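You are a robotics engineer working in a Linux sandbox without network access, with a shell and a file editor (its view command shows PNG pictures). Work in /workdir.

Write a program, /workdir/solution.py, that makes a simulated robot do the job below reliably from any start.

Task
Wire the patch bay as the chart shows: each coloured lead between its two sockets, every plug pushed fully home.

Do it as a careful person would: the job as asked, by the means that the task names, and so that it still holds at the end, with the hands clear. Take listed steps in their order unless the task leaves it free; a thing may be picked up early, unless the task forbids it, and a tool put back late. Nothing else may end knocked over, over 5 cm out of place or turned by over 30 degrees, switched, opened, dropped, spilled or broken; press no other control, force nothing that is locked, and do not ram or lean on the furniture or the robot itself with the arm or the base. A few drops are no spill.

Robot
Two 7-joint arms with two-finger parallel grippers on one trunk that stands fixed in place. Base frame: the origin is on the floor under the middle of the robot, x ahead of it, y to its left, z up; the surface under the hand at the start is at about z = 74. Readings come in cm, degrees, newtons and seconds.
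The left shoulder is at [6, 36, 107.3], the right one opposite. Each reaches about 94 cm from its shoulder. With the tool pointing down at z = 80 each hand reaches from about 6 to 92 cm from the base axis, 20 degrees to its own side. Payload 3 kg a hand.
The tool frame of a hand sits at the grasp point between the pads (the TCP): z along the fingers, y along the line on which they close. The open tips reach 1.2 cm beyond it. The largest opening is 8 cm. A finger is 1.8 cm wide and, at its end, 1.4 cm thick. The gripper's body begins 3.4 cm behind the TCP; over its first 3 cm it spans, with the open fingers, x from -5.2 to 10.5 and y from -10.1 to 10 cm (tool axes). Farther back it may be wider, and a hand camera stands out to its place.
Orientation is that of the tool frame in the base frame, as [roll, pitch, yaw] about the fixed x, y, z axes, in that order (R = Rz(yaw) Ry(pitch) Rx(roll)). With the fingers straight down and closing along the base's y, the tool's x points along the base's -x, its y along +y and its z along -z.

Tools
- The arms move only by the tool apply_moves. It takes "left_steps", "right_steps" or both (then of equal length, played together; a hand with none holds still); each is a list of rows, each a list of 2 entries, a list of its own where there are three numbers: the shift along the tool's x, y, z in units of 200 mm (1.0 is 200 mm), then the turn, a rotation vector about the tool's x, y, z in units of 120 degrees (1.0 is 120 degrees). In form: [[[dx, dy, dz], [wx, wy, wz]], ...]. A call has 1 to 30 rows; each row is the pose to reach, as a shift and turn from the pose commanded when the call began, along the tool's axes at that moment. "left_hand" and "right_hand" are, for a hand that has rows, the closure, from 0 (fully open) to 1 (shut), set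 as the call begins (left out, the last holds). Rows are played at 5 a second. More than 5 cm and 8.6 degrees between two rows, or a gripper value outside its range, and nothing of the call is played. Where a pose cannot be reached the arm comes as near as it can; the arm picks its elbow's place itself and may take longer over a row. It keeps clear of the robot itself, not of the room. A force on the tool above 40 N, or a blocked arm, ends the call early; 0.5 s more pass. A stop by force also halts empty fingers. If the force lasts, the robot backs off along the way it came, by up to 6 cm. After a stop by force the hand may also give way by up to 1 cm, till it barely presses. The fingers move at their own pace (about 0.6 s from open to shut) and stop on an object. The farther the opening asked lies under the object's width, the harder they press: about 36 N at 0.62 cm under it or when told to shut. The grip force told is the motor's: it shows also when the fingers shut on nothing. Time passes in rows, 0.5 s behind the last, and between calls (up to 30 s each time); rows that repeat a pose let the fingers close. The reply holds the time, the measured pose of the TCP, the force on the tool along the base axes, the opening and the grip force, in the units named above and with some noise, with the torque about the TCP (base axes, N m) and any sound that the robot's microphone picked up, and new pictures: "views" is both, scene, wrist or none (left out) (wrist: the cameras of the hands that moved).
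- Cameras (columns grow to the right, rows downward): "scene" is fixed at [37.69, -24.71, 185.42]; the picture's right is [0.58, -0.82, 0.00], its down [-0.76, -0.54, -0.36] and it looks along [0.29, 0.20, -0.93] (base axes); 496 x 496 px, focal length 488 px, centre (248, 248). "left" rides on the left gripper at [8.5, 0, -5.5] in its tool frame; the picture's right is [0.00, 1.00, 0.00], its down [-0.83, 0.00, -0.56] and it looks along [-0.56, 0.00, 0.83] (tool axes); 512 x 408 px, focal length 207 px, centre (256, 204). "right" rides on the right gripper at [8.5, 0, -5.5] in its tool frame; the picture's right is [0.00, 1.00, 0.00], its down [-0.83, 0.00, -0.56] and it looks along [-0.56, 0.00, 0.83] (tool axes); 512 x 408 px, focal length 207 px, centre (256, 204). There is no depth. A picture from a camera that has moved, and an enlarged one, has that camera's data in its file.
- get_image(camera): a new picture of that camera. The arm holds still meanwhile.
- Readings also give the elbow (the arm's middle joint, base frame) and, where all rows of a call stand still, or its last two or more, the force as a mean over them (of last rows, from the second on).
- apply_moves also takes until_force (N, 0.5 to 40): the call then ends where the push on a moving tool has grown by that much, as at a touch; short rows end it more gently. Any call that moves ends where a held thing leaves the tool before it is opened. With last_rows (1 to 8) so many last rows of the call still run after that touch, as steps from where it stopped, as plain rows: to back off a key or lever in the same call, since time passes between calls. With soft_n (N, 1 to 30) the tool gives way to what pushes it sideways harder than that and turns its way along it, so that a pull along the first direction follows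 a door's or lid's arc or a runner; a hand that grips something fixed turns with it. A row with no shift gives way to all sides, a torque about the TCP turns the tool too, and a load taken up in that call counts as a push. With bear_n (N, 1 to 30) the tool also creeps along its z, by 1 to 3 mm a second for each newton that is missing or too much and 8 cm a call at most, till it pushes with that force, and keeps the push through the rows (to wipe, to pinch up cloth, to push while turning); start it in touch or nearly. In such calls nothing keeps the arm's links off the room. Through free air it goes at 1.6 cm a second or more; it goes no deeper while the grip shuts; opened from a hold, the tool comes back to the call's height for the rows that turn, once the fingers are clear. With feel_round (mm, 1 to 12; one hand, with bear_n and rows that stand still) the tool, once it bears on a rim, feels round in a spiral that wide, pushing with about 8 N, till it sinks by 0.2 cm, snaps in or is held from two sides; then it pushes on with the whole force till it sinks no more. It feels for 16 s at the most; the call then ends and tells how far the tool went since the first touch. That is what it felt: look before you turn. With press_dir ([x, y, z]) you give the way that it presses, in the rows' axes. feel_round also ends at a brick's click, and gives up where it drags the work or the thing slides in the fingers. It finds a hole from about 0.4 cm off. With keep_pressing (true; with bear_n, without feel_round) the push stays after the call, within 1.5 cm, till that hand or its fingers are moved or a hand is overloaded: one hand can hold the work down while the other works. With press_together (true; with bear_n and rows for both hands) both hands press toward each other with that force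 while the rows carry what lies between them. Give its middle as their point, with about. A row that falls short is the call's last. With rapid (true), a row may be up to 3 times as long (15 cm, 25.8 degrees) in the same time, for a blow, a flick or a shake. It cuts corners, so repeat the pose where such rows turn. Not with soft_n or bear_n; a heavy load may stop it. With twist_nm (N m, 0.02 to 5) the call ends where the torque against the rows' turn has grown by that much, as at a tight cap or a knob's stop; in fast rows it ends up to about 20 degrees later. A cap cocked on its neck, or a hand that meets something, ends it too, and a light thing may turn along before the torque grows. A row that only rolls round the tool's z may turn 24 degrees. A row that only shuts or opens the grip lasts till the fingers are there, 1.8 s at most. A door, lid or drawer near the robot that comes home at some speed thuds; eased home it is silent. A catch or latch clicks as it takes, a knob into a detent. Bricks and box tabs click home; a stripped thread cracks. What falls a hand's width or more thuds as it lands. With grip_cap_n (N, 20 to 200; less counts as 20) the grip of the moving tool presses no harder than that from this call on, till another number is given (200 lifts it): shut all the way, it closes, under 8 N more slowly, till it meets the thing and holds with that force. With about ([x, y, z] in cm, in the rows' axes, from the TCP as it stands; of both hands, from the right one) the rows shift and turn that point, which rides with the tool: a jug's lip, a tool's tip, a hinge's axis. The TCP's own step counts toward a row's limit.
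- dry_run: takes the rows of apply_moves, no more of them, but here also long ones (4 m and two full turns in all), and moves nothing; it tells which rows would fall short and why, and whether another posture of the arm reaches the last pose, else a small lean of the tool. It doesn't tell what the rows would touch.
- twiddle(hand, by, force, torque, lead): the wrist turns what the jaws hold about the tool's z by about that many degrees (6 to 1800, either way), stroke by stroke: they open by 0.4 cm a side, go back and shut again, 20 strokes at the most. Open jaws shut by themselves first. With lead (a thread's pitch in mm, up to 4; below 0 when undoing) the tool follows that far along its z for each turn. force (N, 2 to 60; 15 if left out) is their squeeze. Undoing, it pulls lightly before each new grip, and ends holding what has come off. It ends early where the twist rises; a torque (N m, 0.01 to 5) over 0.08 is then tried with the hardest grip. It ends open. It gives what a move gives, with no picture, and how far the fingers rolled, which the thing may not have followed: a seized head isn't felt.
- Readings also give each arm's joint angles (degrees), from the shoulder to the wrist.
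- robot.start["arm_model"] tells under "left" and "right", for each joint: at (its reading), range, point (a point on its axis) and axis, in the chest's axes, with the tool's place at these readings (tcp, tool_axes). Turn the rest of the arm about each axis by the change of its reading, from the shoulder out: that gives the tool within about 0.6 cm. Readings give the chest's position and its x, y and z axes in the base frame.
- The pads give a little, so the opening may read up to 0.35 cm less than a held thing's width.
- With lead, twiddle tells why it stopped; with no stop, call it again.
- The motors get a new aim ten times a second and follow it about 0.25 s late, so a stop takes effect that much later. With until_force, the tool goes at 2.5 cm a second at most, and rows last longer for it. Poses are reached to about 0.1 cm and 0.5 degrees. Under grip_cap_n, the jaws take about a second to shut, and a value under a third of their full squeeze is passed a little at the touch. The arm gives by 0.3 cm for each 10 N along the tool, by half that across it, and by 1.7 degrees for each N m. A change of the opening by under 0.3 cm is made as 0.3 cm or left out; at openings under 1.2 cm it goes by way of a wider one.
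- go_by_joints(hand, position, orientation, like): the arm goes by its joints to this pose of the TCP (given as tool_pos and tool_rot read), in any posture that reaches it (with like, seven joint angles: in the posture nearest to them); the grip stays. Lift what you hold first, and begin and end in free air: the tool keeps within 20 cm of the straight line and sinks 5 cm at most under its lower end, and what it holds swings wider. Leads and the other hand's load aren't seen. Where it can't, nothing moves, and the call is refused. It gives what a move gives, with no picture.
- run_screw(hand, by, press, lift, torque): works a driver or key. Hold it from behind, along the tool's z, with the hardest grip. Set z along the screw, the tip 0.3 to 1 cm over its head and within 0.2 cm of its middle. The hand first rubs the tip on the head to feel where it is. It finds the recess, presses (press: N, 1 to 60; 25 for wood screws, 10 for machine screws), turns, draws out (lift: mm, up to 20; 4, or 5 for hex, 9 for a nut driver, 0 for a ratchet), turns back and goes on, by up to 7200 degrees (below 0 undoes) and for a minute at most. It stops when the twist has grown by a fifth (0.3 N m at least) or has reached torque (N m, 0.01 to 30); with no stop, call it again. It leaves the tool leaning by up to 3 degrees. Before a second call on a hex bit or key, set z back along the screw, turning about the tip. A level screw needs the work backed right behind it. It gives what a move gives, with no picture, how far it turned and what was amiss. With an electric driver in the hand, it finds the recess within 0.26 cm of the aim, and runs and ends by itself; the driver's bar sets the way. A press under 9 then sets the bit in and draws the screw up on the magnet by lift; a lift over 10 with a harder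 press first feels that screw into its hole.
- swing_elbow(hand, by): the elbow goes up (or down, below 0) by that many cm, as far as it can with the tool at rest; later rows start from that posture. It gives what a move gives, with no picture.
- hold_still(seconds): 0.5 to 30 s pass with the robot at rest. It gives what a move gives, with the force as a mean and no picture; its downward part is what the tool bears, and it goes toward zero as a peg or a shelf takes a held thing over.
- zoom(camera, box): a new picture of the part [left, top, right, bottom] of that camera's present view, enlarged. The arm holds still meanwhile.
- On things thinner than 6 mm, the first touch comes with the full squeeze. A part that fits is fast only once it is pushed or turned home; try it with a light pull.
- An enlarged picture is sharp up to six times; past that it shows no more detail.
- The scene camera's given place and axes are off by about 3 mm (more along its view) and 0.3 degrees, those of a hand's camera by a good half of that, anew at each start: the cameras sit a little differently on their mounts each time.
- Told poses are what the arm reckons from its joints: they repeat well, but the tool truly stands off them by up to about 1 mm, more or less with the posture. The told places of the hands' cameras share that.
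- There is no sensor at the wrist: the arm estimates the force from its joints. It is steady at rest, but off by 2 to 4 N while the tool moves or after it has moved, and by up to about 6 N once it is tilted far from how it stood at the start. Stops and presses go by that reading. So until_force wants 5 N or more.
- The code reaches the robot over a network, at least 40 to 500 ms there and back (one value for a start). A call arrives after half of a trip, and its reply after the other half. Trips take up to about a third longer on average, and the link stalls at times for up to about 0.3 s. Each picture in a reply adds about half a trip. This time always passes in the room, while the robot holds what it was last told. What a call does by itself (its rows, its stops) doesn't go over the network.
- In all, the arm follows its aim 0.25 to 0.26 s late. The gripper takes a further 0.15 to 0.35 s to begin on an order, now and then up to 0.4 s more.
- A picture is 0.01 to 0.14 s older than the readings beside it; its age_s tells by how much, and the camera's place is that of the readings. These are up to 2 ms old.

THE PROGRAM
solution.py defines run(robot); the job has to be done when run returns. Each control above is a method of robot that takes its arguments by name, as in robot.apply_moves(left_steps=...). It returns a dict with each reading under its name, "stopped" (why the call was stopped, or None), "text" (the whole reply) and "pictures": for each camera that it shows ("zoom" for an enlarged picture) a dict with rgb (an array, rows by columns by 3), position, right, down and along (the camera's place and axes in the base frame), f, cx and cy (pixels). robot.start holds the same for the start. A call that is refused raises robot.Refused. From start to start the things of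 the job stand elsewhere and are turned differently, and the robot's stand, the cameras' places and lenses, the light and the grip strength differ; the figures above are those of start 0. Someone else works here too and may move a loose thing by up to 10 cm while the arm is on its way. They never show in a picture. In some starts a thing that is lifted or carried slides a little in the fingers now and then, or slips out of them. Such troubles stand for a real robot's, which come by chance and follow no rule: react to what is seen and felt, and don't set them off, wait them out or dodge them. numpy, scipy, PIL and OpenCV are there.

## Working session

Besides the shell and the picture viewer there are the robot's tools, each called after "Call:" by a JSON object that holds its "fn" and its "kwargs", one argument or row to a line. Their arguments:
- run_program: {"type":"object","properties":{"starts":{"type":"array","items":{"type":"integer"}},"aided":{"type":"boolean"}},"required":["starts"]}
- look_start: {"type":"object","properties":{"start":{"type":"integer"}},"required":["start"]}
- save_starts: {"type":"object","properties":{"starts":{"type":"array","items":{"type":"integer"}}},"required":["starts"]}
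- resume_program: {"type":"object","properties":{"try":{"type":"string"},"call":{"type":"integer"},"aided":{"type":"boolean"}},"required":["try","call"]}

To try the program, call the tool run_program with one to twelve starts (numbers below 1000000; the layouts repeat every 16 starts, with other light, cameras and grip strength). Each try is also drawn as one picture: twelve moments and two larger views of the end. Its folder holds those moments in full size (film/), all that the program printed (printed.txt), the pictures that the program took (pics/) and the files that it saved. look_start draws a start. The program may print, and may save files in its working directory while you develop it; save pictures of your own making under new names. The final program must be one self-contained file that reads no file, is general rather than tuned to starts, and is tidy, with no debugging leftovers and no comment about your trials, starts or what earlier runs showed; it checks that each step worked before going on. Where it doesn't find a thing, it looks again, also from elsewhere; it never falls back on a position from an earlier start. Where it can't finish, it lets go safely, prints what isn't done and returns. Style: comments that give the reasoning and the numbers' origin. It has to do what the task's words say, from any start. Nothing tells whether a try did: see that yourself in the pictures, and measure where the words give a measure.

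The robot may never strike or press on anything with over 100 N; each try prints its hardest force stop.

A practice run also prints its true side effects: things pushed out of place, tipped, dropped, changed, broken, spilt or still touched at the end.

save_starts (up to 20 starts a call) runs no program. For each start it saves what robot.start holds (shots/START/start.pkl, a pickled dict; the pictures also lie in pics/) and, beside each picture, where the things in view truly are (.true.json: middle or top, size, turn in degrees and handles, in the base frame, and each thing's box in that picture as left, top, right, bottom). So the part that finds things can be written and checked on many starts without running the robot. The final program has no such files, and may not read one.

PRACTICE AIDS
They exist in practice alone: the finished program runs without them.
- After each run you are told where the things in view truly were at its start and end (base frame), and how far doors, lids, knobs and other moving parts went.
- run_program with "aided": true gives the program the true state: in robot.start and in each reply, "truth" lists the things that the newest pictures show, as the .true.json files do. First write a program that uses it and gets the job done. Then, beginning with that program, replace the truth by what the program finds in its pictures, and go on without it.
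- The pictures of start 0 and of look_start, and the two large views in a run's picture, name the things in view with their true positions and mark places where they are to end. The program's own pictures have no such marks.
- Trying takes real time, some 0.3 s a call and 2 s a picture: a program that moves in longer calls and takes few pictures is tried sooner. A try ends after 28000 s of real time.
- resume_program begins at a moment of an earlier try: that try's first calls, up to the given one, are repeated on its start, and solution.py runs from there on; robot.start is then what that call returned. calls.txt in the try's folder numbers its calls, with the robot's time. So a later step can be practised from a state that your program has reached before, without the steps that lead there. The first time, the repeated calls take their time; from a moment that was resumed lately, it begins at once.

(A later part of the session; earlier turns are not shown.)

```bash
cd /workdir && cat src/30_bay.py src/40_chart.py
```

```text
# ----------------------------------------------------------------- the bay

MAP_PX = 10                     # pixels to the cm in flattened pictures of the panel
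PATCH = 13                      # half the side of a landmark's patch: a ring and its margin


class Bay:
    """Pose of the bay: x, y, z of its origin, then yaw and the two small tilts."""

    def __init__(self, pose):
        self.pose = np.array(pose, float)
        self.origin, self.yaw = self.pose[:3], self.pose[3]
        self.axes = turn("zyx", self.pose[3:])

    def world(self, xy):
        return self.origin + np.asarray(xy, float) @ self.axes[:, :2].T

    def local(self, points):
        return (points - self.origin) @ self.axes

    def socket(self, socket):
        return self.world(socket_place(socket))

    def gap(self, points):
        """Level distance of points from the bay's outline, negative inside."""
        over = np.abs(self.local(points)[..., :2]) - BAY_HALF
        return np.linalg.norm(np.maximum(over, 0), axis=-1) + np.minimum(over.max(-1), 0)

    def flatten(self, view, half):
        """The view as seen square to the panel, half[0] x half[1] cm to each side."""
        x, y = (np.arange(-n, n + 1) / MAP_PX for n in np.round(np.array(half) * MAP_PX))
        points = self.world(grid(x, y)).reshape(len(x), len(y), 3)
        return view.sample(view.grey, points), view.shows(points)


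def socket_place(socket):
    row, column = socket
    return np.array([row * ROW_X, ((COLUMNS + 1) / 2 - column) * PITCH])


def ring_marks():
    """Landmarks (place, patch) for the sockets: bright rings from 0.35 to 0.93 cm."""
    r = np.hypot(*np.mgrid[-PATCH:PATCH + 1, -PATCH:PATCH + 1]) / MAP_PX
    ring = (ramp(r, 0.25, 0.45) - ramp(r, 0.83, 1.03)).astype(np.float32)
    return [(socket_place((row, column)), ring)
            for row in (FRONT, BACK) for column in range(1, COLUMNS + 1)]


def print_marks(view, bay):
    """Landmarks cut from the panel's lettering; they stay in sight when plugs hide the rings."""
    half = np.array([8.5, 15.0])
    flat, _ = bay.flatten(view, half)
    marks = []
    for place in grid([-6.4, -1.6, 1.6, 6.3], (np.arange(COLUMNS) - (COLUMNS - 1) / 2) * PITCH):
        i, j = np.round((place + half) * MAP_PX).astype(int)
        patch = flat[i - PATCH + 3:i + PATCH - 2, j - PATCH:j + PATCH + 1]
        # Bare panel and the dividing line don't fix a place along the row.
        if np.abs(np.diff(patch, axis=1)).mean() > 0.05 * patch.mean():
            marks.append((np.array([i, j]) / MAP_PX - half, patch))
    return marks


def mark_matches(view, bay, marks, reach):
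    """For each landmark, its match at all shifts up to reach (cm) from where bay puts it."""
    half = BAY_HALF + reach + 1.0
    flat, seen = bay.flatten(view, half)
    n = int(round(reach * MAP_PX))
    flat = np.where(seen, flat, flat[seen].mean() if seen.any() else 0).astype(np.float32)
    maps = []
    for place, patch in marks:
        i, j = np.round((place + half) * MAP_PX).astype(int)
        h, w = np.array(patch.shape) // 2 + n
        part = flat[i - h:i + h + 1, j - w:j + w + 1]
        # A faint fixed grain keeps featureless parts from matching by rounding errors.
        grain = np.indices(part.shape).sum(0) % 2
        maps.append(cv2.matchTemplate(part + 4 * grain.astype(np.float32), patch,
                                      cv2.TM_CCOEFF_NORMED))
    return np.array(maps)


def sight_marks(view, bay, marks, reach):
    """Places on the panel and pixels of the landmarks that show near where bay puts them."""
    places, pixels = [], []
    for (place, _), match in zip(marks, mark_matches(view, bay, marks, reach)):
        peak = np.array(np.unravel_index(match.argmax(), match.shape))
        if match.max() > 0.68 and 0 < peak.min() and peak.max() < len(match) - 1:
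            weight = np.maximum(match - match.max() + 0.15, 0)
            shift = (np.indices(match.shape) * weight).sum((1, 2)) / weight.sum() - len(match) // 2
            places.append(place)
            pixels.append(view.pixel(bay.world(place + shift / MAP_PX)))
    return np.array(places), np.array(pixels)


def mark_errors(view, bay, places, pixels):
    """Misfit of sighted landmarks, in units of the 0.03 cm to which they can be found."""
    return (view.pixel(bay.world(places)) - pixels) / view.scale(bay.origin) / 0.03


def unrest(pose):
    """How unlikely a bay's height and tilt are: a cord under it lifts it by 0.4 cm, or 1.5 degrees."""
    return np.r_[(pose[2] - TABLE - BAY_HEIGHT - 0.1) / 0.2, pose[4:] / 0.8]


def refine_bay(view, bay, marks):
    """Fit the pose to the landmarks found near their places; also gives how many agree."""
    for reach in (0.9, 0.4):
        sighted = sight_marks(view, bay, marks, reach)
        if len(sighted[0]) < 4:
            return bay, 0
        fit = least_squares(lambda pose: np.r_[mark_errors(view, Bay(pose), *sighted).ravel(), unrest(pose)],
                            bay.pose, loss="soft_l1")
        bay = Bay(fit.x)
    return bay, int((np.linalg.norm(mark_errors(view, bay, *sighted), axis=1) < 4).sum())


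def search_bay(view, near, marks):
    """Look for the bay within 16 cm and 30 degrees of a guess: the landmarks vote."""
    votes = []
    for change in np.arange(-30, 31, 3):
        guess = Bay([*near.origin[:2], TABLE + BAY_HEIGHT, near.yaw + change, 0, 0])
        match = ramp(mark_matches(view, guess, marks, 16.0), 0.4, 0.8)
        total = sum(cv2.dilate(m, np.ones((5, 5))) for m in match)
        i, j = np.unravel_index(total.argmax(), total.shape)
        shift = (np.array([i, j]) - len(total) // 2) / MAP_PX
        votes.append((total.max(), Bay([*guess.world(shift), guess.yaw, 0, 0])))
    votes.sort(key=lambda vote: -vote[0])
    return max((refine_bay(view, bay, marks) for _, bay in votes[:3]), key=lambda fit: fit[1])


def calibrate(views, bay):
    """Mounting errors of the hand cameras and the bay's pose, from views [(hand, view)] of the rings.

    The cameras sit up to 0.5 cm off their told places, while a socket forgives 0.15.
    Seen from differently turned hands, the rings agree only for the true mounting.
    Also gives the median misfit of the worst view, which is large if the bay moved meanwhile.
    """
    sights = []
    for hand, view in views:
        sighted = sight_marks(view, bay, ring_marks(), 1.3)
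        if len(sighted[0]) >= 4:
            sights.append((hand, view, sighted))
    hands = sorted({hand for hand, _ in views})
    if any(sum(hand == sight[0] for sight in sights) < 2 for hand in hands):
        return {}, bay, np.inf
    spread = np.array([0.12, 0.12, 0.3, 0.15, 0.15, 0.15])      # as given for the cameras

    def parts(x):
        errors = dict(zip(hands, x[6:].reshape(-1, 6)))
        return errors, [mark_errors(view.corrected(errors[hand]), Bay(x[:6]), *sighted)
                        for hand, view, sighted in sights]

    def misfit(x):
        # The marks of one view share the arm's own error, so together they count as about two.
        marks = [error.ravel() * np.sqrt(2 / len(error)) for error in parts(x)[1]]
        return np.concatenate(marks + [unrest(x[:6]), x[6:] / np.tile(spread, len(hands))])

    x = least_squares(misfit, np.r_[bay.pose, np.zeros(6 * len(hands))], loss="soft_l1").x
    errors, marks = parts(x)
    say('calib', [(len(m), np.round(m.mean(0) * .03, 2).tolist()) for m in marks])  #DBG
    return errors, Bay(x[:6]), 0.03 * max(np.median(np.linalg.norm(m, axis=1)) for m in marks)


# --------------------------------------------------------------- the chart

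DISC_R = 1.15                   # radius of the chart's discs


def chart_place(bay):
    """About where the middle of the chart's diagram stands: behind and above the bay."""
    return bay.world([23.0, 0.0]) + 8.0 * UP


def chart_discs(view, radius):
    """Centres (pixels) of round blots of about that radius on white paper."""
    size = 2 * int(2.2 * radius) + 1
    paper = cv2.morphologyEx(view.light, cv2.MORPH_CLOSE, np.ones((size, size)))
    ink = (view.light < paper - 0.25) | (view.strength > 0.35)
    depth = cv2.distanceTransform(ink.astype(np.uint8), cv2.DIST_L2, 5)
    depth = cv2.GaussianBlur(depth, (0, 0), 0.15 * radius)
    peaks = depth == cv2.dilate(depth, np.ones((int(1.5 * radius) | 1,) * 2))
    around = heading(np.arange(0, 360, 15))[:, :2]
    discs = []
    for row, column in np.argwhere(peaks & (depth > 0.35 * radius) & (depth < 1.4 * radius)):
        here = np.array([column, row], float)
        u, v = np.clip(here + 2.1 * depth[row, column] * around, 0,
                       np.array(ink.shape[::-1]) - 1).astype(int).T
        # Only the disc's own line may leave it.
        if ink[v, u].mean() < 0.4 and all(np.linalg.norm(here - d) > radius for d in discs):
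            discs.append(here)
    return np.array(discs)


def read_chart(view, bay):
    """The chart as {colour: [socket, socket]}, or None if it isn't wholly in view."""
    radius = DISC_R * view.scale(chart_place(bay))
    discs = chart_discs(view, radius)
    rows = []
    for first, last in itertools.combinations(discs, 2):
        along = unit(last - first)
        offset = discs - first
        row = discs[np.abs(offset @ [along[1], -along[0]]) < 0.45 * radius]
        row = row[(row - first) @ along > -1]
        row = row[(row - last) @ along < 1]
        if len(row) == COLUMNS:
            row = row[np.argsort(row @ along)]
            steps = np.log(np.diff(row @ along))
            if np.abs(np.diff(steps)).max() < 0.3:
                rows.append(row)
    if len(rows) != 2:
        return None
    # The upper row stands for the outputs at the back; both count from the robot's left.
    rows.sort(key=lambda row: unit(view.ray(row))[:, 2].mean())
    chart = {}
    for name, row in zip((FRONT, BACK), rows):
        rays = view.ray(row)
        if np.cross(rays[0], rays[-1])[2] > 0:
            row = row[::-1]
        for column, (u, v) in enumerate(row.astype(int), 1):
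            tint = np.median(view.tint[v - 1:v + 2, u - 1:u + 2].reshape(-1, 2), 0)
            if np.linalg.norm(tint) > 0.3:
                colour = min(HUES, key=lambda c: abs(wrap(bearing(tint) - HUES[c][0])))
                chart.setdefault(colour, []).append((name, column))
    return chart if chart and all(len(ends) == 2 for ends in chart.values()) else None
```

```bash
cd /workdir && cat src/50_plug.py src/60_arms.py
```

```text
# ---------------------------------------------------------------- the plugs

class PlugGauge:
    """Rates how well a plug of one colour, at many trial poses at once, fits one view."""

    def __init__(self, view, colour, near, edge):
        self.view, self.edge = view, edge       # edge: how far in and out of an outline to compare
        blur = max(0.5 * edge * view.scale(near), 0.5)
        layers = np.dstack([view.paint(colour), 0.6 * view.light, view.tint])
        self.layers = cv2.GaussianBlur(layers, (0, 0), blur)

    def probe(self, centre, axis, along, across):
        """The layers at places along and across each trial plug, as seen from the camera."""
        side = unit(np.cross(axis, centre - self.view.eye))
        along, across = np.broadcast_arrays(along, across)
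        points = (centre[:, None] + along[..., None] * axis[:, None]
                  + across[..., None] * side[:, None])
        return self.view.sample(self.layers, points)

    def strip(self, centre, axis, start, end, across):
        return self.probe(centre, axis, np.linspace(start, end, 6), across).mean(1)

    def side(self, centre, axis, sign, start=-1.3):
        """Fall of the colour across one side of the barrel."""
        inner, outer = (self.strip(centre, axis, start, 1.3, sign * (BARREL_R + d))
                        for d in (-self.edge, self.edge))
        return (inner - outer)[:, 0]

    def end(self, centre, axis, sign):
        """Fall of the colour across the barrel's front (1) or rear (-1) end."""
        # Seen at a slant an end is a half ellipse; the nearer is notched by the pin or boot.
        cosine = sign * (unit(centre - self.view.eye) * axis).sum(1, keepdims=True)
        slant = cosine / np.sqrt(np.maximum(1 - cosine ** 2, 0.05))
        middle = slant * np.where(slant > 0, BARREL_R, PIN_R if sign > 0 else BOOT_R)
        corner = np.abs(slant) * np.sqrt(BARREL_R ** 2 - 0.5 ** 2)
        outline = BARREL_HALF + np.hstack([corner, middle, corner])
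        inner, outer = (self.probe(centre, axis, sign * (outline + d), np.array([-0.5, 0, 0.5]))
                        for d in (-1.3 * self.edge, 1.3 * self.edge))
        return (inner - outer)[..., 0].mean(1)

    def pin(self, centre, axis):
        """Contrast of any kind along the pin's two sides: it mirrors what is around it."""
        steps = [np.linalg.norm((self.strip(centre, axis, 2.3, 4.2, sign * (PIN_R - self.edge))
                                 - self.strip(centre, axis, 2.3, 4.2, sign * (PIN_R + self.edge)))[:, 1:],
                                axis=1) for sign in (-1, 1)]
        return np.tanh(2.5 * np.array(steps)).mean(0)

    def boot(self, centre, axis):
        """How much darker the boot is than the barrel."""
        barrel = self.strip(centre, axis, -1.0, 1.0, 0.0)
        return np.tanh(2.5 * (barrel - self.strip(centre, axis, -2.1, -2.5, 0.0))[:, 1])

    def bare(self, centre, axis):
        """How much less of the colour the pin has than the barrel; a cord has as much."""
        barrel = self.strip(centre, axis, -1.0, 1.0, 0.0)[:, 0]
        pin = [self.strip(centre, axis, 2.8, 4.0, across)[:, 0] for across in (-0.25, 0.0, 0.25)]
        return barrel - np.max(pin, 0)

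    def outline(self, centre, axis):
        return np.array([part(centre, axis, sign) for part in (self.side, self.end) for sign in (1, -1)])

    def whole(self, centre, axis):
        return (self.outline(centre, axis).mean(0) + 0.15 * self.pin(centre, axis)
                + 0.15 * self.boot(centre, axis) + 0.15 * self.bare(centre, axis))

    def verdict(self, centre, axis):
        """Low if any one part of a plug is missing: the geometric mean of all parts."""
        parts = np.vstack([self.outline(centre, axis), self.pin(centre, axis),
                           self.boot(centre, axis), self.bare(centre, axis)])
        self.parts = parts.ravel()  #DBG
        return np.exp(np.log(np.clip(parts, 0.01, 0.7)).mean(0))


def climb(rate, start, steps, rounds=9):
    """Maximum of a function of many rows at once, by a shrinking pattern search."""
    best, steps = np.array(start, float), np.array(steps, float)
    pattern = grid(*[(-1.0, 0.0, 1.0)] * len(best))
    for _ in range(rounds):
        trials = best + pattern * steps
        best = trials[rate(trials).argmax()]
        steps *= 0.72
    return best


def plug_line(pose):
    """Barrel centres and pin directions of poses: x, y, z, bearing and rise of the pin."""
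    rise = np.radians(pose[:, 4:])
    return pose[:, :3], np.cos(rise) * heading(pose[:, 3]) + np.sin(rise) * UP


class Plug:
    def __init__(self, pose, rating):
        self.pose, self.rating = pose, rating
        self.centre, self.axis = (v[0] for v in plug_line(pose[None]))

    def points(self, start=BOOT_END, end=PIN_TIP):
        return self.centre + np.arange(start, end, 0.5)[:, None] * self.axis

    def clearance(self, points):
        """How far points are from the plug's surface, negative inside."""
        along = np.clip((points - self.centre) @ self.axis, BOOT_END, PIN_TIP)
        radius = np.where(np.abs(along) < BARREL_HALF + 0.2, BARREL_R, BOOT_R)
        return np.linalg.norm(points - self.centre - along[:, None] * self.axis, axis=1) - radius


def barrel_blobs(view, colour, near):
    """Pixels where a patch thicker than a cord has more of the colour than its surroundings."""
    scale = view.scale(near)
    paint = cv2.GaussianBlur(view.paint(colour), (0, 0), 0.12 * scale)

    def opened(cm):
        size = (int(cm * scale) | 1,) * 2
        return cv2.morphologyEx(paint, cv2.MORPH_OPEN, cv2.getStructuringElement(cv2.MORPH_ELLIPSE, size))

    lump = cv2.GaussianBlur(opened(0.7) - opened(2.8), (0, 0), 0.5 * scale)
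    peaks = (lump == cv2.dilate(lump, np.ones((int(2.5 * scale) | 1,) * 2))) & (lump > 0.12)
    rows, columns = np.nonzero(peaks)
    order = np.argsort(-lump[rows, columns])[:10]
    return np.column_stack([columns, rows])[order]


def find_plugs(view, colour, near, height=TABLE + BARREL_R):
    """Plugs of that colour that lie flat with their axis at that height, the clearest first."""
    gauge = PlugGauge(view, colour, near, 0.22)
    shifts = np.arange(-0.75, 0.8, 0.25)
    plugs = []
    for pixel in barrel_blobs(view, colour, near):
        if view.ray(pixel)[2] > -0.3:
            continue
        x, y, z = view.at_height(pixel, height)
        trials = grid(x + shifts, y + shifts, [z], np.arange(0, 360, 8), [0])
        pose = trials[gauge.whole(*plug_line(trials)).argmax()]
        pose = climb(lambda p: gauge.whole(*plug_line(np.insert(p, [2, 3], [z, 0], 1))),
                     pose[[0, 1, 3]], [0.12, 0.12, 4])
        pose = np.insert(pose, [2, 3], [z, 0])
        line = plug_line(pose[None])
        plug = Plug(pose, gauge.verdict(*line)[0])
        plug.parts = gauge.parts  #DBG
        plugs.append(plug)
    return sorted(plugs, key=lambda plug: -plug.rating)


def fix_plug(wide, close, colour, plug):
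    """Full pose of a plug found in the wide view, from that and a close view from elsewhere."""
    gauges = [PlugGauge(wide, colour, plug.centre, 0.2), PlugGauge(close, colour, plug.centre, 0.15)]

    def rate(poses):
        centre, axis = plug_line(poses)
        lowest = centre[:, 2] + np.minimum(PIN_TIP * axis[:, 2] - PIN_R, -BARREL_HALF * np.abs(axis[:, 2]) - BARREL_R)
        return (sum(gauge.whole(centre, axis) for gauge in gauges)
                - 0.5 * np.maximum(TABLE - 0.1 - lowest, 0) - 0.0005 * np.abs(poses[:, 4]))

    # Its height is open so far: try all along the wide view's line of sight.
    pixel = wide.pixel(plug.centre)
    trials = np.array([[*wide.at_height(pixel, z), plug.pose[3] + swing, rise] for z, swing, rise in
                       grid(np.arange(TABLE + 0.3, TABLE + 9, 0.15), [-10, -5, 0, 5, 10], np.arange(-45, 31, 7.5))])
    pose = climb(rate, trials[rate(trials).argmax()], [0.15, 0.15, 0.15, 3, 5], 11)
    return Plug(pose, gauges[1].verdict(*plug_line(pose[None]))[0])


def outline_points(pieces):
    """Rows (along, across, normal along, normal across) on both halves of straight pieces of outline."""
    rows = []
    for start, end, count in pieces:
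        along, across = unit(np.subtract(end, start))
        rows += [[a, sign * c, -across, sign * along] for a, c in np.linspace(start, end, count) for sign in (1, -1)]
    return np.array(rows)


# What shows of a plug beside the fingers, when they hold its pin and when they hold its barrel.
REAR_OUTLINE = outline_points([((-2.5, 0.28), (-1.8, 0.38), 3), ((-BARREL_HALF, 0.55), (-BARREL_HALF, 0.6), 2),
                               ((-1.35, BARREL_R), (1.35, BARREL_R), 8), ((BARREL_HALF, 0.6), (BARREL_HALF, 0.45), 2)])
FRONT_OUTLINE = outline_points([((0.55, BARREL_R), (1.35, BARREL_R), 4), ((BARREL_HALF, 0.6), (BARREL_HALF, 0.45), 2),
                                ((1.9, PIN_R), (4.2, PIN_R), 8), ((PIN_TIP, 0.15), (PIN_TIP, 0.05), 2)])


def held_plug(view, colour, position, axes, by_pin):
    """Barrel centre, pin direction (both in tool axes) and rating of a plug seen from the side.

    The pads keep it in the plane between them.  A trial pose is the axis' distance from
    the TCP, the barrel's place along that axis, and the angle from tool x toward tool z.
    """
    outline = REAR_OUTLINE if by_pin else FRONT_OUTLINE

    def line(poses):
        angle = np.radians(poses[:, 2:])
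        axis = np.cos(angle) * [1, 0, 0] + np.sin(angle) * [0, 0, 1]
        return poses[:, :1] * np.cross(axis, [0, 1, 0]) + poses[:, 1:2] * axis, axis

    def rate(gauge, poses):
        centre, axis = line(poses)
        inner, outer, beyond = (
            gauge.probe(position + centre @ axes.T, axis @ axes.T, *(outline[:, :2] + out * outline[:, 2:]).T)
            for out in gauge.edge * np.array([-1, 1, 3]))
        # Any step counts alike, or the pin's glint would outweigh its outline; outside all is even.
        step, unevenness = (np.tanh(np.linalg.norm((a - b)[..., 1:], axis=2) / 0.12)
                            for a, b in ((inner, outer), (outer, beyond)))
        barrel = np.abs(outline[:, 0]) <= BARREL_HALF
        # Only the barrel has the colour: elsewhere it is the cord, crossing in front.
        step *= np.where(barrel, 1, 1 - inner[..., 0])
        return (0.7 * (step - 0.7 * unevenness).mean(1) + 0.3 * (inner - outer)[:, barrel, 0].mean(1)
                - 0.002 * np.abs(poses[:, 2] - (0 if by_pin else 90)))

    if by_pin:
        trials = grid(np.arange(-1.0, 1.5, 0.15), np.arange(-5.2, -0.5, 0.15), np.arange(-105, 61, 4))
    else:
        trials = grid(np.arange(-1.2, 1.3, 0.15), np.arange(0.2, 3.2, 0.15), np.arange(45, 136, 3))
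    rough, fine = (PlugGauge(view, colour, position, edge) for edge in (0.14, 0.07))
    ratings = np.concatenate([rate(rough, part) for part in np.array_split(trials, 4)])
    pose = climb(lambda poses: rate(fine, poses), trials[ratings.argmax()], [0.06, 0.06, 1.5])
    centre, axis = line(pose[None])
    say('held', pose, rate(fine, pose[None]))  #DBG
    return centre[0], axis[0], rate(fine, pose[None])[0]


def seat_gap(sights, colour, socket):
    """How high a plug stands over its seat, and how clearly its barrel's ends show, from [(view, bay)].

    A crossing cord makes a false end in one view, but not at the same height in the others.
    """
    gaps = np.arange(-0.3, 3.0, 0.025)
    total = 0
    for view, bay in sights:
        down = np.tile(-bay.axes[:, 2], (len(gaps), 1))
        centre = bay.socket(socket) - (BARREL_HALF + gaps[:, None]) * down
        gauge = PlugGauge(view, colour, centre[0], 0.08)
        total += sum(np.maximum(gauge.end(centre, down, sign), 0) for sign in (1, -1))
    return gaps[total.argmax()], total.max()


def cord_entry(view, colour, plug, bay):
    """Where the plug's cord runs under the bay, if it seems to."""
    paint = cv2.GaussianBlur(view.paint(colour), (0, 0), 0.7)
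    corners = (BAY_HALF + 0.45) * np.array([[-1, -1], [-1, 1], [1, 1], [1, -1], [-1, -1]])
    touches = []
    for start, end in zip(corners, corners[1:]):
        foot = bay.world(np.linspace(start, end, int(np.linalg.norm(end - start) / 0.1)))
        foot[:, 2] = TABLE + 0.2
        # The foot of a face that is turned away is hidden by the bay itself.
        if (view.eye - foot[0]) @ (bay.world((start + end) / 2) - bay.origin) > 0:
            strength = view.sample(paint, foot[None])[0]
            touches += list(foot[(strength > np.percentile(strength, 25) + 0.3) & view.shows(foot)])
    boot = plug.centre + BOOT_END * plug.axis
    touches = sorted((p for p in touches if (p - boot) @ plug.axis < 0 and np.linalg.norm(p - boot) < 22),
                     key=lambda p: np.linalg.norm(p - boot))
    if not touches:
        return None
    # Of the lead's two halves, this plug's is the one more in line with it.
    entry = min(touches, key=lambda p: np.linalg.norm(p - boot) + 3 * abs(np.cross(p - boot, plug.axis)[2]))
    # It may run along the foot for a while: then it goes under at the far end of that run.
    for point in touches:
        if np.linalg.norm(point - entry) < 0.6 and np.linalg.norm(point - boot) > np.linalg.norm(entry - boot):
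            entry = point
    return entry


# ----------------------------------------------------------------- the arms

HANDS = ("left", "right")
SIDE = {"left": 1, "right": -1}
OTHER = {"left": "right", "right": "left"}
DOWN = np.diag([-1.0, 1.0, -1.0])       # fingers down, camera on the robot's side
ROW_SHIFT, ROW_TURN = 4.6, 8.2          # just inside what one row may do


def hand_pose(position, yaw=0.0, pitch=0.0, roll=0.0):
    """A hand's pose: TCP, yaw about the vertical from DOWN, then pitch and roll in tool axes."""
    return np.array([*position, yaw, pitch, roll], float)


def tool_axes(pose):
    return turn("z", pose[3]) @ DOWN @ turn("y", pose[4]) @ turn("x", pose[5])


def shifted(pose, shift):
    return pose + np.r_[shift, 0, 0, 0]


def at_height(pose, z):
    return shifted(pose, (z - pose[2]) * UP)


class Arms:
    """Moves the hands through poses in the base frame, and takes their cameras' pictures."""

    def __init__(self, robot):
        self.robot = robot
        self.now = dict(robot.start)
        self.yaw = {hand: 0.0 for hand in HANDS}        # last aim, to count whole turns
        self.camera_error = {hand: np.zeros(6) for hand in HANDS}
        self.first_view = {hand: View(robot.start["pictures"][hand]) for hand in HANDS}
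        self.first_pose = {hand: self.pose(hand) for hand in HANDS}
        self.shoulder = {hand: np.array(robot.start["arm_model"][hand]["point"][0]) for hand in HANDS}

    def call(self, name, **arguments):
        try:
            reply = getattr(self.robot, name)(**arguments)
        except self.robot.Refused as refusal:
            raise Trouble(f"{name} was refused: {refusal}") from None
        self.now.update(reply)
        TRACE(self, name, arguments, reply)  #DBG
        return reply

    def pose(self, hand):
        axes = turn("xyz", self.now[hand + "_tool_rot"])
        yaw, pitch, roll = Rotation.from_matrix(DOWN @ axes).as_euler("ZYX", degrees=True)
        return hand_pose(self.now[hand + "_tool_pos"], self.yaw[hand] + wrap(-yaw - self.yaw[hand]), pitch, roll)

    def width(self, hand):
        return self.now[hand + "_gripper_width"]

    def stretch(self, hand, point):
        """Level distance from the shoulder."""
        return np.linalg.norm((point[:3] - self.shoulder[hand])[:2])

    def yaw_for(self, hand, point, direction):
        """The yaw that lays tool x along a direction, and the degrees of wrist travel left there."""
        # The last joint turns 164 degrees each way from a middle that lies 45 degrees off the arm's bearing.
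        middle = bearing(point - self.shoulder[hand]) - 45 * SIDE[hand]
        off = wrap(bearing(direction) - 180 - middle)
        return middle + off, 164 - abs(off)

    def play(self, rows, openings=None, **options):
        """One call of apply_moves with these poses as its rows."""
        arguments = {hand + "_hand": 1 - width / 8 for hand, width in (openings or {}).items()}
        for hand, poses in rows.items():
            start = self.pose(hand)
            back = tool_axes(start).T
            arguments[hand + "_steps"] = [
                [(back @ (pose - start)[:3] / 20).tolist(),
                 (np.degrees(Rotation.from_matrix(back @ tool_axes(pose)).as_rotvec()) / 120).tolist()]
                for pose in poses]
            self.yaw[hand] = poses[-1][3]
        return self.call("apply_moves", **arguments, **options)

    def move(self, paths, step=ROW_SHIFT, openings=None, **options):
        """Take each hand through its list of poses, leg by leg in step with the other.

        A stop is a Trouble, unless a touch was asked for: then it gives True.
        """
        last = {hand: self.pose(hand) for hand in paths}
        rows = {hand: [] for hand in paths}
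        for leg in range(max(map(len, paths.values()))):
            goals = {hand: path[min(leg, len(path) - 1)] for hand, path in paths.items()}
            changes = [goals[hand] - last[hand] for hand in paths]
            count = max(max(np.linalg.norm(d[:3]) / step, (np.hypot(d[3], d[4]) + abs(d[5])) / ROW_TURN)
                        for d in changes)
            for hand in paths:
                rows[hand] += list(np.linspace(last[hand], goals[hand], int(count + 0.97) + 1)[1:])
            last = goals
        # One row at rest lets the arm settle for a picture.  21 rows stay under half a turn.
        rows = {hand: rows[hand] + [last[hand]] for hand in paths}
        total = len(rows[next(iter(paths))])
        for part in np.array_split(np.arange(total), -(-total // 21)):
            stop = self.play({hand: [rows[hand][i] for i in part] for hand in paths}, openings, **options)["stopped"]
            if stop and "until_force" in options:
                return True
            if stop:
                raise Trouble(stop)
        return False

    def arrive(self, hand, pose):
        """Make sure that the hand is where it was sent."""
        miss = self.pose(hand) - pose
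        if np.linalg.norm(miss[:3]) > 0.5 or np.abs(miss[3:]).max() > 2.5:
            raise Trouble(f"the {hand} hand fell short by {np.round(miss, 1)}")

    def joints(self, hand):
        return np.array(self.now[hand + "_joint angles"])

    def force(self, hand):
        return np.array(self.now[hand + "_force"])

    def go_by_joints(self, hand, pose, like):
        angles = Rotation.from_matrix(tool_axes(pose)).as_euler("xyz", degrees=True)
        reply = self.call("go_by_joints", hand=hand, position=pose[:3].tolist(), orientation=angles.tolist(), like=like)
        self.yaw[hand] = pose[3]
        if reply["stopped"]:
            raise Trouble(reply["stopped"])

    def grip(self, hand, width):
        self.play({hand: [self.pose(hand)]}, {hand: width})

    def look(self, hand, target=None, radius=None):
        """A picture by the hand's camera, enlarged to radius cm around a target if one is given."""
        if target is None:
            picture = self.call("get_image", camera=hand)["pictures"][hand]
        else:
            # The camera rides with the tool, so carry the target back to the first picture's pose.
            pose, first, view = self.pose(hand), self.first_pose[hand], self.first_view[hand]
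            point = first[:3] + tool_axes(first) @ tool_axes(pose).T @ (target - pose[:3])
            size = np.array(view.grey.shape[::-1])
            half = size / 2 * np.clip(radius * view.scale(point) / (size[1] / 2), 1 / 6, 0.98)
            middle = np.clip(view.pixel(point), half, size - half)
            box = np.r_[middle - half, middle + half].astype(int).tolist()
            picture = self.call("zoom", camera=hand, box=box)["pictures"]["zoom"]
        return View(picture).corrected(self.camera_error[hand])
```

```bash
cd /workdir && sed -n 1,370p src/70_job.py
```

```text
# ------------------------------------------------------------------ the job

CRUISE = 98.0           # TCP height at which the fingers clear the cords that stand on the bay
ARCH = 94.0             # TCP height at which the camera's top is above the highest possible arch of cord
HANG = 120.0            # TCP height at which a lead (33 cm of cord and a plug) hangs free
REACH = 77.0            # from the shoulder with the tool down; about 80 is the very limit
NEAR_X = 38.0           # leads are put down no nearer than this: the table ends at about 30
TETHER = 24.0           # how far from its seated plug a lead's other end may be laid: 33 cm less the sag
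PICK_OPENING = 2.1      # leaves 0.7 cm each side of the pin and fits between two plugs
PASS_OPENING = 5.0      # wide enough to look between the fingers
PIN_GRIP = 3.0          # the middle of the pin; the 1.8 cm finger is 0.55 cm clear of the barrel
BARREL_GRIP = -1.1      # near the barrel's rear, so the cord has room to bend under the palm
PALM = -3.6             # tool z of the hand's underside, found by touch
PUSH = 27.0             # a socket's spring gives at 16 to 20 N
PARKED = [-12, -22, 12, 150, 6, 51, -49]        # from these joint angles a whole cycle stays off the joints' ends
TIGHT = 4.0             # cost of a hold that intrudes by 0.5 cm, more than the margins allow
HOPELESS = 100.0        # cost of a pick that isn't worth trying
CLEAR = 0.45            # rating of a plug in plain view; clutter stays under it


def hand_points(opening):
    """Points (tool axes) on the parts of the hand that come lowest, and in the gap that the pads sweep."""
    profile = [(-opening / 2, 1.2), (-opening / 4, 1.2), (0, 1.2), (0.7, 1.2), (1.4, 1.2), (1.5, 0.0),
               (2.6, -1.5), (2.6, PALM)]
    fingers = [[x, sign * (opening / 2 + out), z] for x in (-0.9, 0, 0.9) for sign in (-1, 1) for out, z in profile]
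    body = grid([-3.2, -1.6, 0, 1.6, 3.2], np.linspace(-10, 10, 17), [PALM])
    middle = grid([-5.2, 6.5, 8.5, 10.5], [-2, 0, 2], [PALM])       # the rear box and the camera
    return np.vstack([fingers, body, middle])


class Blocked(Trouble):
    """No plug of the lead can be picked where it lies."""


class Job:
    def __init__(self, robot):
        self.arms = Arms(robot)
        self.scene = View(robot.start["pictures"]["scene"])
        self.bay = None
        self.marks = ring_marks()
        self.chart = None
        self.loose = {}         # colour: its plugs, as last seen lying about
        self.expected = {}      # colour: where to look for it first
        self.wanted = None      # the colour that is being looked for
        self.seated = {}        # socket: colour
        self.shunned = []       # places of picks that failed

    # ---- getting about

    def parking(self, hand):
        return hand_pose([46, 36 * SIDE[hand], CRUISE + 3], -45 * SIDE[hand])

    def way(self, hand, pose):
        """Up to cruising height, over, and down to the pose."""
        start = self.arms.pose(hand)
        if np.linalg.norm((pose - start)[:2]) < 1.0:
            return [pose]
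        return [at_height(start, max(start[2], CRUISE - 2)), at_height(pose, max(pose[2], CRUISE - 2)), pose]

    def travel(self, hand, pose, opening=None):
        """Send a hand to a pose; the other makes room if it is within two hands' widths."""
        paths = {hand: self.way(hand, pose)}
        other = OTHER[hand]
        if SIDE[other] * (self.arms.pose(other)[1] - pose[1]) < 28:
            away = self.parking(other)
            away[1] = SIDE[other] * max(36, SIDE[other] * pose[1] + 30)
            paths[other] = self.way(other, away)[:2]
        self.arms.move(paths, openings=None if opening is None else {hand: opening})

    def park(self):
        """Both arms go to their own side, into a known posture: the elbows drift with every cycle."""
        arms = self.arms
        for hand in sorted(HANDS, key=lambda hand: SIDE[hand] * arms.pose(hand)[1]):
            if np.abs(arms.joints(hand) - PARKED).max() > 10:
                try:
                    arms.go_by_joints(hand, self.parking(hand), PARKED)
                except Trouble:
                    arms.move({hand: self.way(hand, self.parking(hand))})
                    arms.go_by_joints(hand, self.parking(hand), PARKED)

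    def rise(self, hand):
        """Bring a hand up from among the cords on the bay.

        The camera may be under an arch of cord, and would lift the bay by it.  So the hand
        draws back, camera last, and feels its way up; if it is held, it tries other ways out.
        7 N is above the noise of the force and below the 9 N that begin to pull a plug.
        """
        arms = self.arms
        start = arms.pose(hand)
        start = hand_pose([*start[:2], max(start[2], self.bay.origin[2] + 6.1)], start[3])
        # After a push the arm's aim lies below the hand, so the first lift can fall short.
        for _ in range(2):
            if arms.pose(hand)[2] > start[2] - 0.5 or arms.move({hand: [start]}, step=0.8, until_force=7):
                break
        for draw, swing in ((5, 0), (5, 35), (0, 45), (5, -35), (0, -45), (8, 0), (-4, 0), (0, 0)):
            low = start + np.r_[draw * heading(start[3]), swing, 0, 0]
            arms.move({hand: [low]}, step=2.0)
            if not arms.move({hand: [at_height(low, ARCH)]}, step=0.8, until_force=7):
                arms.move({hand: [at_height(low, CRUISE + 3)]})
                return
            say('HOOKED', draw, swing, arms.pose(hand), arms.force(hand))  #DBG
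            SNAP2(self, hand)  #DBG
            arms.move({hand: [low]}, step=2.0)
        raise Trouble(f"the {hand} hand is caught in a cord")

    # ---- the first look round

    def spot_bay(self):
        """Find the bay afresh, first in the pictures at hand, then from other places."""
        middle = Bay([66, 0, TABLE + BAY_HEIGHT, 0, 0, 0])      # where both arms can work
        if self.bay is None:
            fits = [search_bay(view, middle, self.marks) for view in self.arms.first_view.values()]
            bay, count = max(fits, key=lambda fit: fit[1])
            if count >= 13:
                self.bay = bay
                return
        for hand, x, y in (("left", 56, 4), ("right", 62, -10), ("left", 62, 14), ("right", 50, -4)):
            self.travel(hand, hand_pose([x, y, CRUISE + 3]), 8)
            bay, count = search_bay(self.arms.look(hand), Bay([x + 8, y, *middle.pose[2:]]), self.marks)
            if count >= 13:
                self.bay = bay
                return
        raise Trouble("the bay was not found")

    def track_bay(self, view):
        """Bring the bay's pose up to date: it is loose, and tugged cords shift it."""
        bay, count = refine_bay(view, self.bay, self.marks)
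        if count < 10:
            found, more = search_bay(view, self.bay, self.marks)
            if more > count + 1:
                bay, count = found, more
        say('bay', bay.pose, count)  #DBG
        if count >= 6:
            self.bay = bay
        return count >= 6

    def calibrate_cameras(self):
        """Both hands look at the rings, turned left, turned right and tipped toward the chart."""
        for _ in range(3):
            self.spot_bay()
            views = []
            for back, yaw, pitch in ((4, -45, 0), (4, 45, 0), (17, 0, -35)):
                self.arms.move({hand: [hand_pose(self.bay.origin + [-back, 13.5 * SIDE[hand], 18], yaw, pitch)]
                                for hand in HANDS}, openings={hand: 8 for hand in HANDS})
                views += [(hand, self.arms.look(hand)) for hand in HANDS]
            errors, self.bay, misfit = calibrate(views, self.bay)
            say('calib', errors, self.bay.pose, misfit)  #DBG
            if misfit < 0.2:
                self.arms.camera_error = errors
                return
        raise Trouble("the cameras don't agree on the bay's place")

    def find_chart(self):
        self.chart = read_chart(self.scene, self.bay)
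        for hand, back, aside, height in (("left", 17, 13, 18), ("right", 17, 13, 18),
                                          ("left", 20, 0, 24), ("right", 12, 3, 26)):
            if self.chart:
                return
            self.travel(hand, hand_pose(self.bay.origin + [-back, aside * SIDE[hand], height], 0, -40), 8)
            self.chart = read_chart(self.arms.look(hand, chart_place(self.bay), 20), self.bay)
        if not self.chart:
            raise Trouble("the chart could not be read")

    def survey(self):
        self.calibrate_cameras()
        self.find_chart()
        side_view = {hand: hand_pose([53, 30 * SIDE[hand] - 2, CRUISE + 2]) for hand in HANDS}
        # From here the whole panel shows in front of the fingers.
        self.arms.move({"left": [hand_pose(self.bay.origin + [-2, 0, 15], self.bay.yaw)],
                        "right": [shifted(side_view["right"], [0, min(self.bay.origin[1], 0), 0])]})
        view = self.arms.look("left", self.bay.origin, 13)
        if not self.track_bay(view):
            raise Trouble("the bay was lost")
        self.marks = ring_marks() + print_marks(view, self.bay)
        self.arms.move({hand: [side_view[hand]] for hand in HANDS})
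        self.loose = {colour: [] for colour in self.chart}
        for hand in HANDS:
            middle = np.array([58, side_view[hand][1], TABLE])
            self.note_plugs(self.arms.look(hand, middle, 24), middle)
        for colour, plugs in self.loose.items():
            plugs.sort(key=lambda plug: -plug.rating)
            if plugs:
                self.expected[colour] = plugs[0].centre
        say('chart', self.chart, len(self.marks))  #DBG
        for colour, plugs in self.loose.items(): say(colour, [(p.pose[[0, 1, 3]].round(1).tolist(), round(float(p.rating), 2)) for p in plugs])  #DBG

    def order(self):
        """The leads in the order in which they are least in each other's way."""
        def harm(first, second):
            if not self.loose[first] or not self.loose[second]:
                return 0.0
            # The first's seated plugs may keep the hand from the second's; the second's from the first's.
            seated = min(self.best_grip("left", plug, self.chart[first], [])[0]
                         - self.best_grip("left", plug, [], [])[0] for plug in self.loose[second])
            crowded = min(self.best_grip("left", plug, [], self.loose[second])[0] for plug in self.loose[first])
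            # The second's cord, which runs 15 cm on behind each plug, may lie across the first's plugs.
            cords = np.vstack([plug.points(-19, BOOT_END) for plug in self.loose[second]])
            across = np.mean([distance(plug.points(), cords) < 2.0 for plug in self.loose[first]])
            # Otherwise clear the table from the bay outward.
            farther = self.bay.gap(self.expected[first]) > self.bay.gap(self.expected[second])
            return 3.0 * (seated > 1) + 3.0 * (crowded > TIGHT) + 2.0 * across + 0.1 * farther

        table = {pair: harm(*pair) for pair in itertools.permutations(self.chart, 2)}
        return list(min(itertools.permutations(self.chart),
                        key=lambda order: sum(table[pair] for pair in itertools.combinations(order, 2))))

    # ---- picking a plug up by its pin

    def grip_pose(self, hand, plug, depth, roll=0):
        """The pose that has the pin depth cm beyond the TCP, and the camera on the pin's side."""
        point = plug.centre + PIN_GRIP * plug.axis
        # The hand stays upright unless the barrel would get between the pads.
        pitch = np.clip(plug.pose[4] - np.clip(plug.pose[4], -15, 8), -20, 20)
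        pose = hand_pose(point, self.arms.yaw_for(hand, point, plug.axis)[0], pitch, roll)
        return shifted(pose, -depth * tool_axes(pose)[:, 2])

    def intrusion(self, points, sockets, plugs):
        """How deep points are in the table, the bay, plugs in these sockets or these loose ones."""
        over_panel = self.bay.local(points)[:, 2]
        depths = [TABLE + 0.05 - points[:, 2], np.minimum(CHEEK + 0.1 - over_panel, 0.2 - self.bay.gap(points))]
        for socket in sockets:
            apart = np.linalg.norm((points - self.bay.socket(socket))[:, :2], axis=1)
            depths.append(np.minimum(BARREL_HALF - BOOT_END + 0.4 - over_panel, 1.4 - apart))
        depths += [0.4 - plug.clearance(points) for plug in plugs]
        return max(np.max(depths), 0.0)

    def best_grip(self, hand, plug, sockets, others):
        """Cost, pose and opening of the best hold: a higher, leaning or narrower one may clear what is near."""
        others = [other for other in others if 1.0 < np.linalg.norm(other.centre - plug.centre) < 12]
        options = []
        for roll, opening in itertools.product((0, -4, 4, -8, 8, -13, 13), (PICK_OPENING, 1.3)):
            points = hand_points(opening) @ tool_axes(self.grip_pose(hand, plug, 0, roll)).T
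            # The pads' ends are 1.2 cm beyond the TCP, so 0.95 is the last depth that holds.
            for depth in (0.62, 0.73, 0.84, 0.95):
                pose = self.grip_pose(hand, plug, depth, roll)
                cost = 8 * self.intrusion(pose[:3] + points, sockets, others) + 2 * (depth - 0.62) + 0.04 * abs(roll)
                options.append((cost + 0.5 * (opening < PICK_OPENING), pose, opening))
            if options[0][0] == 0:
                break
        return min(options, key=lambda option: option[0])

    def plan_grip(self, hand, plug):
        return self.best_grip(hand, plug, self.seated, sum(self.loose.values(), []))

    def giver_cost(self, hand, point, socket):
        """What speaks against this hand picking at that point and the other one plugging in."""
        picking = self.arms.stretch(hand, point)
        plugging = self.arms.stretch(OTHER[hand], self.bay.socket(socket))
        # Not to reach the socket only means handing the lead over by way of the table.
        return HOPELESS * (picking > REACH) + 10 * (plugging > REACH) + 0.1 * max(picking, plugging)

    def pick_cost(self, hand, plug, socket, view):
        point = plug.centre + PIN_GRIP * plug.axis
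        sweep = point + grid(np.linspace(-0.9, 0.9, 5), np.linspace(-2.4, 2.4, 17)) @ [plug.axis, np.cross(UP, plug.axis)]
        cords = max((view.sample(view.paint(c), sweep[None]) > 0.8).mean() for c in HUES)
        failed = sum(np.linalg.norm(place - plug.centre) < 1.5 for place in self.shunned)
        grip = self.plan_grip(hand, plug)[0]
        hopeless = grip > TIGHT or failed >= 2 or self.arms.yaw_for(hand, point, plug.axis)[1] < 5
        return (self.giver_cost(hand, point, socket) + grip + min(40 * cords, 3) + 4 * failed
                + HOPELESS * hopeless + 100 * max(0.55 - plug.rating, 0))

    def note_plugs(self, view, middle):
        """Bring the list of loose plugs up to date in the part of the table that a view shows."""
        for colour, known in self.loose.items():
            found = []
            if any(socket not in self.seated for socket in self.chart[colour]):
                # A dropped plug may also lie on a cord, lean on something or lie on the panel.
                for height in (BARREL_R, 2.5, BAY_HEIGHT + BARREL_R):
                    found += [plug for plug in find_plugs(view, colour, middle, TABLE + height)
                              if plug.rating > CLEAR and self.could_lie_there(plug)]
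                    if found or colour != self.wanted:
                        break
            self.loose[colour] = found + [plug for plug in known if not view.shows(plug.points()).all()
                                          and all(np.linalg.norm(plug.centre - p.centre) > 2 for p in found)]

    def could_lie_there(self, plug):
        """Seated plugs, too, look like lying ones from somewhere; but then they would lie in the bay."""
        inside = self.bay.gap(plug.centre) < 0.3
        on_top = plug.centre[2] > self.bay.origin[2]
        return inside == on_top and all(distance(plug.points(-1, 1), self.bay.socket(socket)[None]) > 1.2
                                        for socket in self.seated)

    def look_for(self, hand, point):
        """Look at the table round a point, from the side away from the bay; gives the view."""
        aside = np.sign(point[1] - self.bay.origin[1]) if self.bay.gap(point) < 12 else SIDE[hand]
        if self.arms.stretch(hand, point + [0, 10 * aside, 0]) > REACH:
            aside = SIDE[hand]
        self.travel(hand, hand_pose([point[0] - 1, point[1] + 10 * aside, CRUISE - 2]), PICK_OPENING)
        view = self.arms.look(hand, point + [2, 0, 0], 16)
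        self.note_plugs(view, point)
        say('found', hand, [(p.pose.round(1).tolist(), round(float(p.rating), 2)) for p in self.loose[self.wanted]])  #DBG
        return view

    def choose_pick(self, colour, socket):
        """Look for the lead where it is expected, then all over; gives hand, plug and a view of it."""
        self.wanted = colour
        x, y, _ = self.bay.origin
        places = [np.array([px, y + dy, TABLE]) for px, dy in
                  ((45, 0), (62, 28), (62, -30), (43, 24), (43, -24), (x, 4), (x, -4), (72, 38), (72, -42))]
        anchor = self.anchor(colour)
        if anchor is not None:
            places = [place for place in places if np.linalg.norm(place - anchor) < 42]
        if colour in self.expected:
            places.sort(key=lambda place: np.linalg.norm(place - self.expected[colour]))
            places.insert(0, self.expected[colour])
        for place in places:
            hand = min(HANDS, key=lambda h: self.giver_cost(h, place, socket))
            view = self.look_for(hand, place)
            plugs = [plug for plug in self.loose[colour] if view.shows(plug.points()).all()]
            options = [(self.pick_cost(h, plug, socket, view) + (h != hand), h, plug) for h in HANDS for plug in plugs]
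            say('costs', [(round(float(c), 1), h) for c, h, _ in options])  #DBG
            if options:
                cost, hand, plug = min(options, key=lambda option: option[0])
                self.expected[colour] = plug.centre
                if cost < HOPELESS:
                    return hand, plug, view
            if sum(plug.rating > 0.55 for plug in self.loose[colour]) >= 1 + (anchor is None):
                break
        raise Blocked(f"no {colour} plug was found that the fingers can get at")

    def pick(self, hand, colour, plug, wide):
        """Close the fingers on the pin; gives the plug's pose as found from close by."""
        arms = self.arms
        self.shunned.append(plug.centre)
        above = self.grip_pose(hand, plug, 11.0)
        self.travel(hand, shifted(above, -1.2 * plug.axis), PICK_OPENING)
        self.loose[colour].remove(plug)
        plug = fix_plug(wide, arms.look(hand, plug.centre + 0.9 * plug.axis, 5.5), colour, plug)
        say('fixed', plug.pose, plug.rating)  #DBG
        if plug.rating < CLEAR - 0.1:
            raise Trouble(f"the {colour} plug is not where it was")
        # Within the measuring error of lying flat, the table's height is the better figure.
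        if (plug.centre + PIN_GRIP * plug.axis)[2] < TABLE + BARREL_R + 0.2 and plug.pose[4] > -15:
            plug = Plug(np.r_[plug.pose[:2], TABLE + BARREL_R, plug.pose[3], 0], plug.rating)
        cost, pose, opening = self.plan_grip(hand, plug)
        pose[3] = above[3] + wrap(pose[3] - above[3])
        # From 5 cm up the hand could meet the bay, had that been moved.
        over = shifted(pose, 5.2 * UP)
        arms.move({hand: [shifted(pose, 7.0 * UP), over]}, step=2.0, openings={hand: opening})
        arms.arrive(hand, over)
        touched = arms.move({hand: [shifted(pose, 1.2 * UP), shifted(pose, 0.9 * UP), shifted(pose, 0.6 * UP),
                                    shifted(pose, 0.3 * UP), pose]}, step=0.5, until_force=10)
        say('grip', pose, round(cost, 2), opening, 'touched', touched, arms.pose(hand)[2])  #DBG
        if arms.pose(hand)[2] > pose[2] + 0.35:
            raise Trouble(f"something is in the way of the {colour} plug")
        arms.grip(hand, 0)
        say('width', arms.width(hand))  #DBG
        if not 0.4 < arms.width(hand) < 0.8:
            arms.grip(hand, PICK_OPENING)
            raise Trouble(f"the fingers missed the {colour} plug's pin")
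        self.shunned.pop()
        return plug

    # ---- carrying

    def anchor(self, colour):
        """Where the lead is plugged in already, if it is."""
        return next((self.bay.socket(socket) for socket, c in self.seated.items() if c == colour), None)

    def free_spot(self, colour, wish, taken=()):
        """The place near a wished one, in front of the bay, that is farthest from other leads."""
        clutter = [plug.points(-19) for c, plugs in self.loose.items() if c != colour for plug in plugs]
        clutter = np.vstack(clutter + [[place] for place in taken] + [[self.bay.origin]])
        anchor = self.anchor(colour)

        def cost(spot):
            lying = spot + np.arange(0, 9, 2)[:, None] * [1, 0, 0]
            taut = 0 if anchor is None else max(np.linalg.norm((spot - anchor)[:2]) - TETHER, 0)
            return (np.linalg.norm(spot - wish) + 3 * max(8 - distance(lying, clutter), 0)
```

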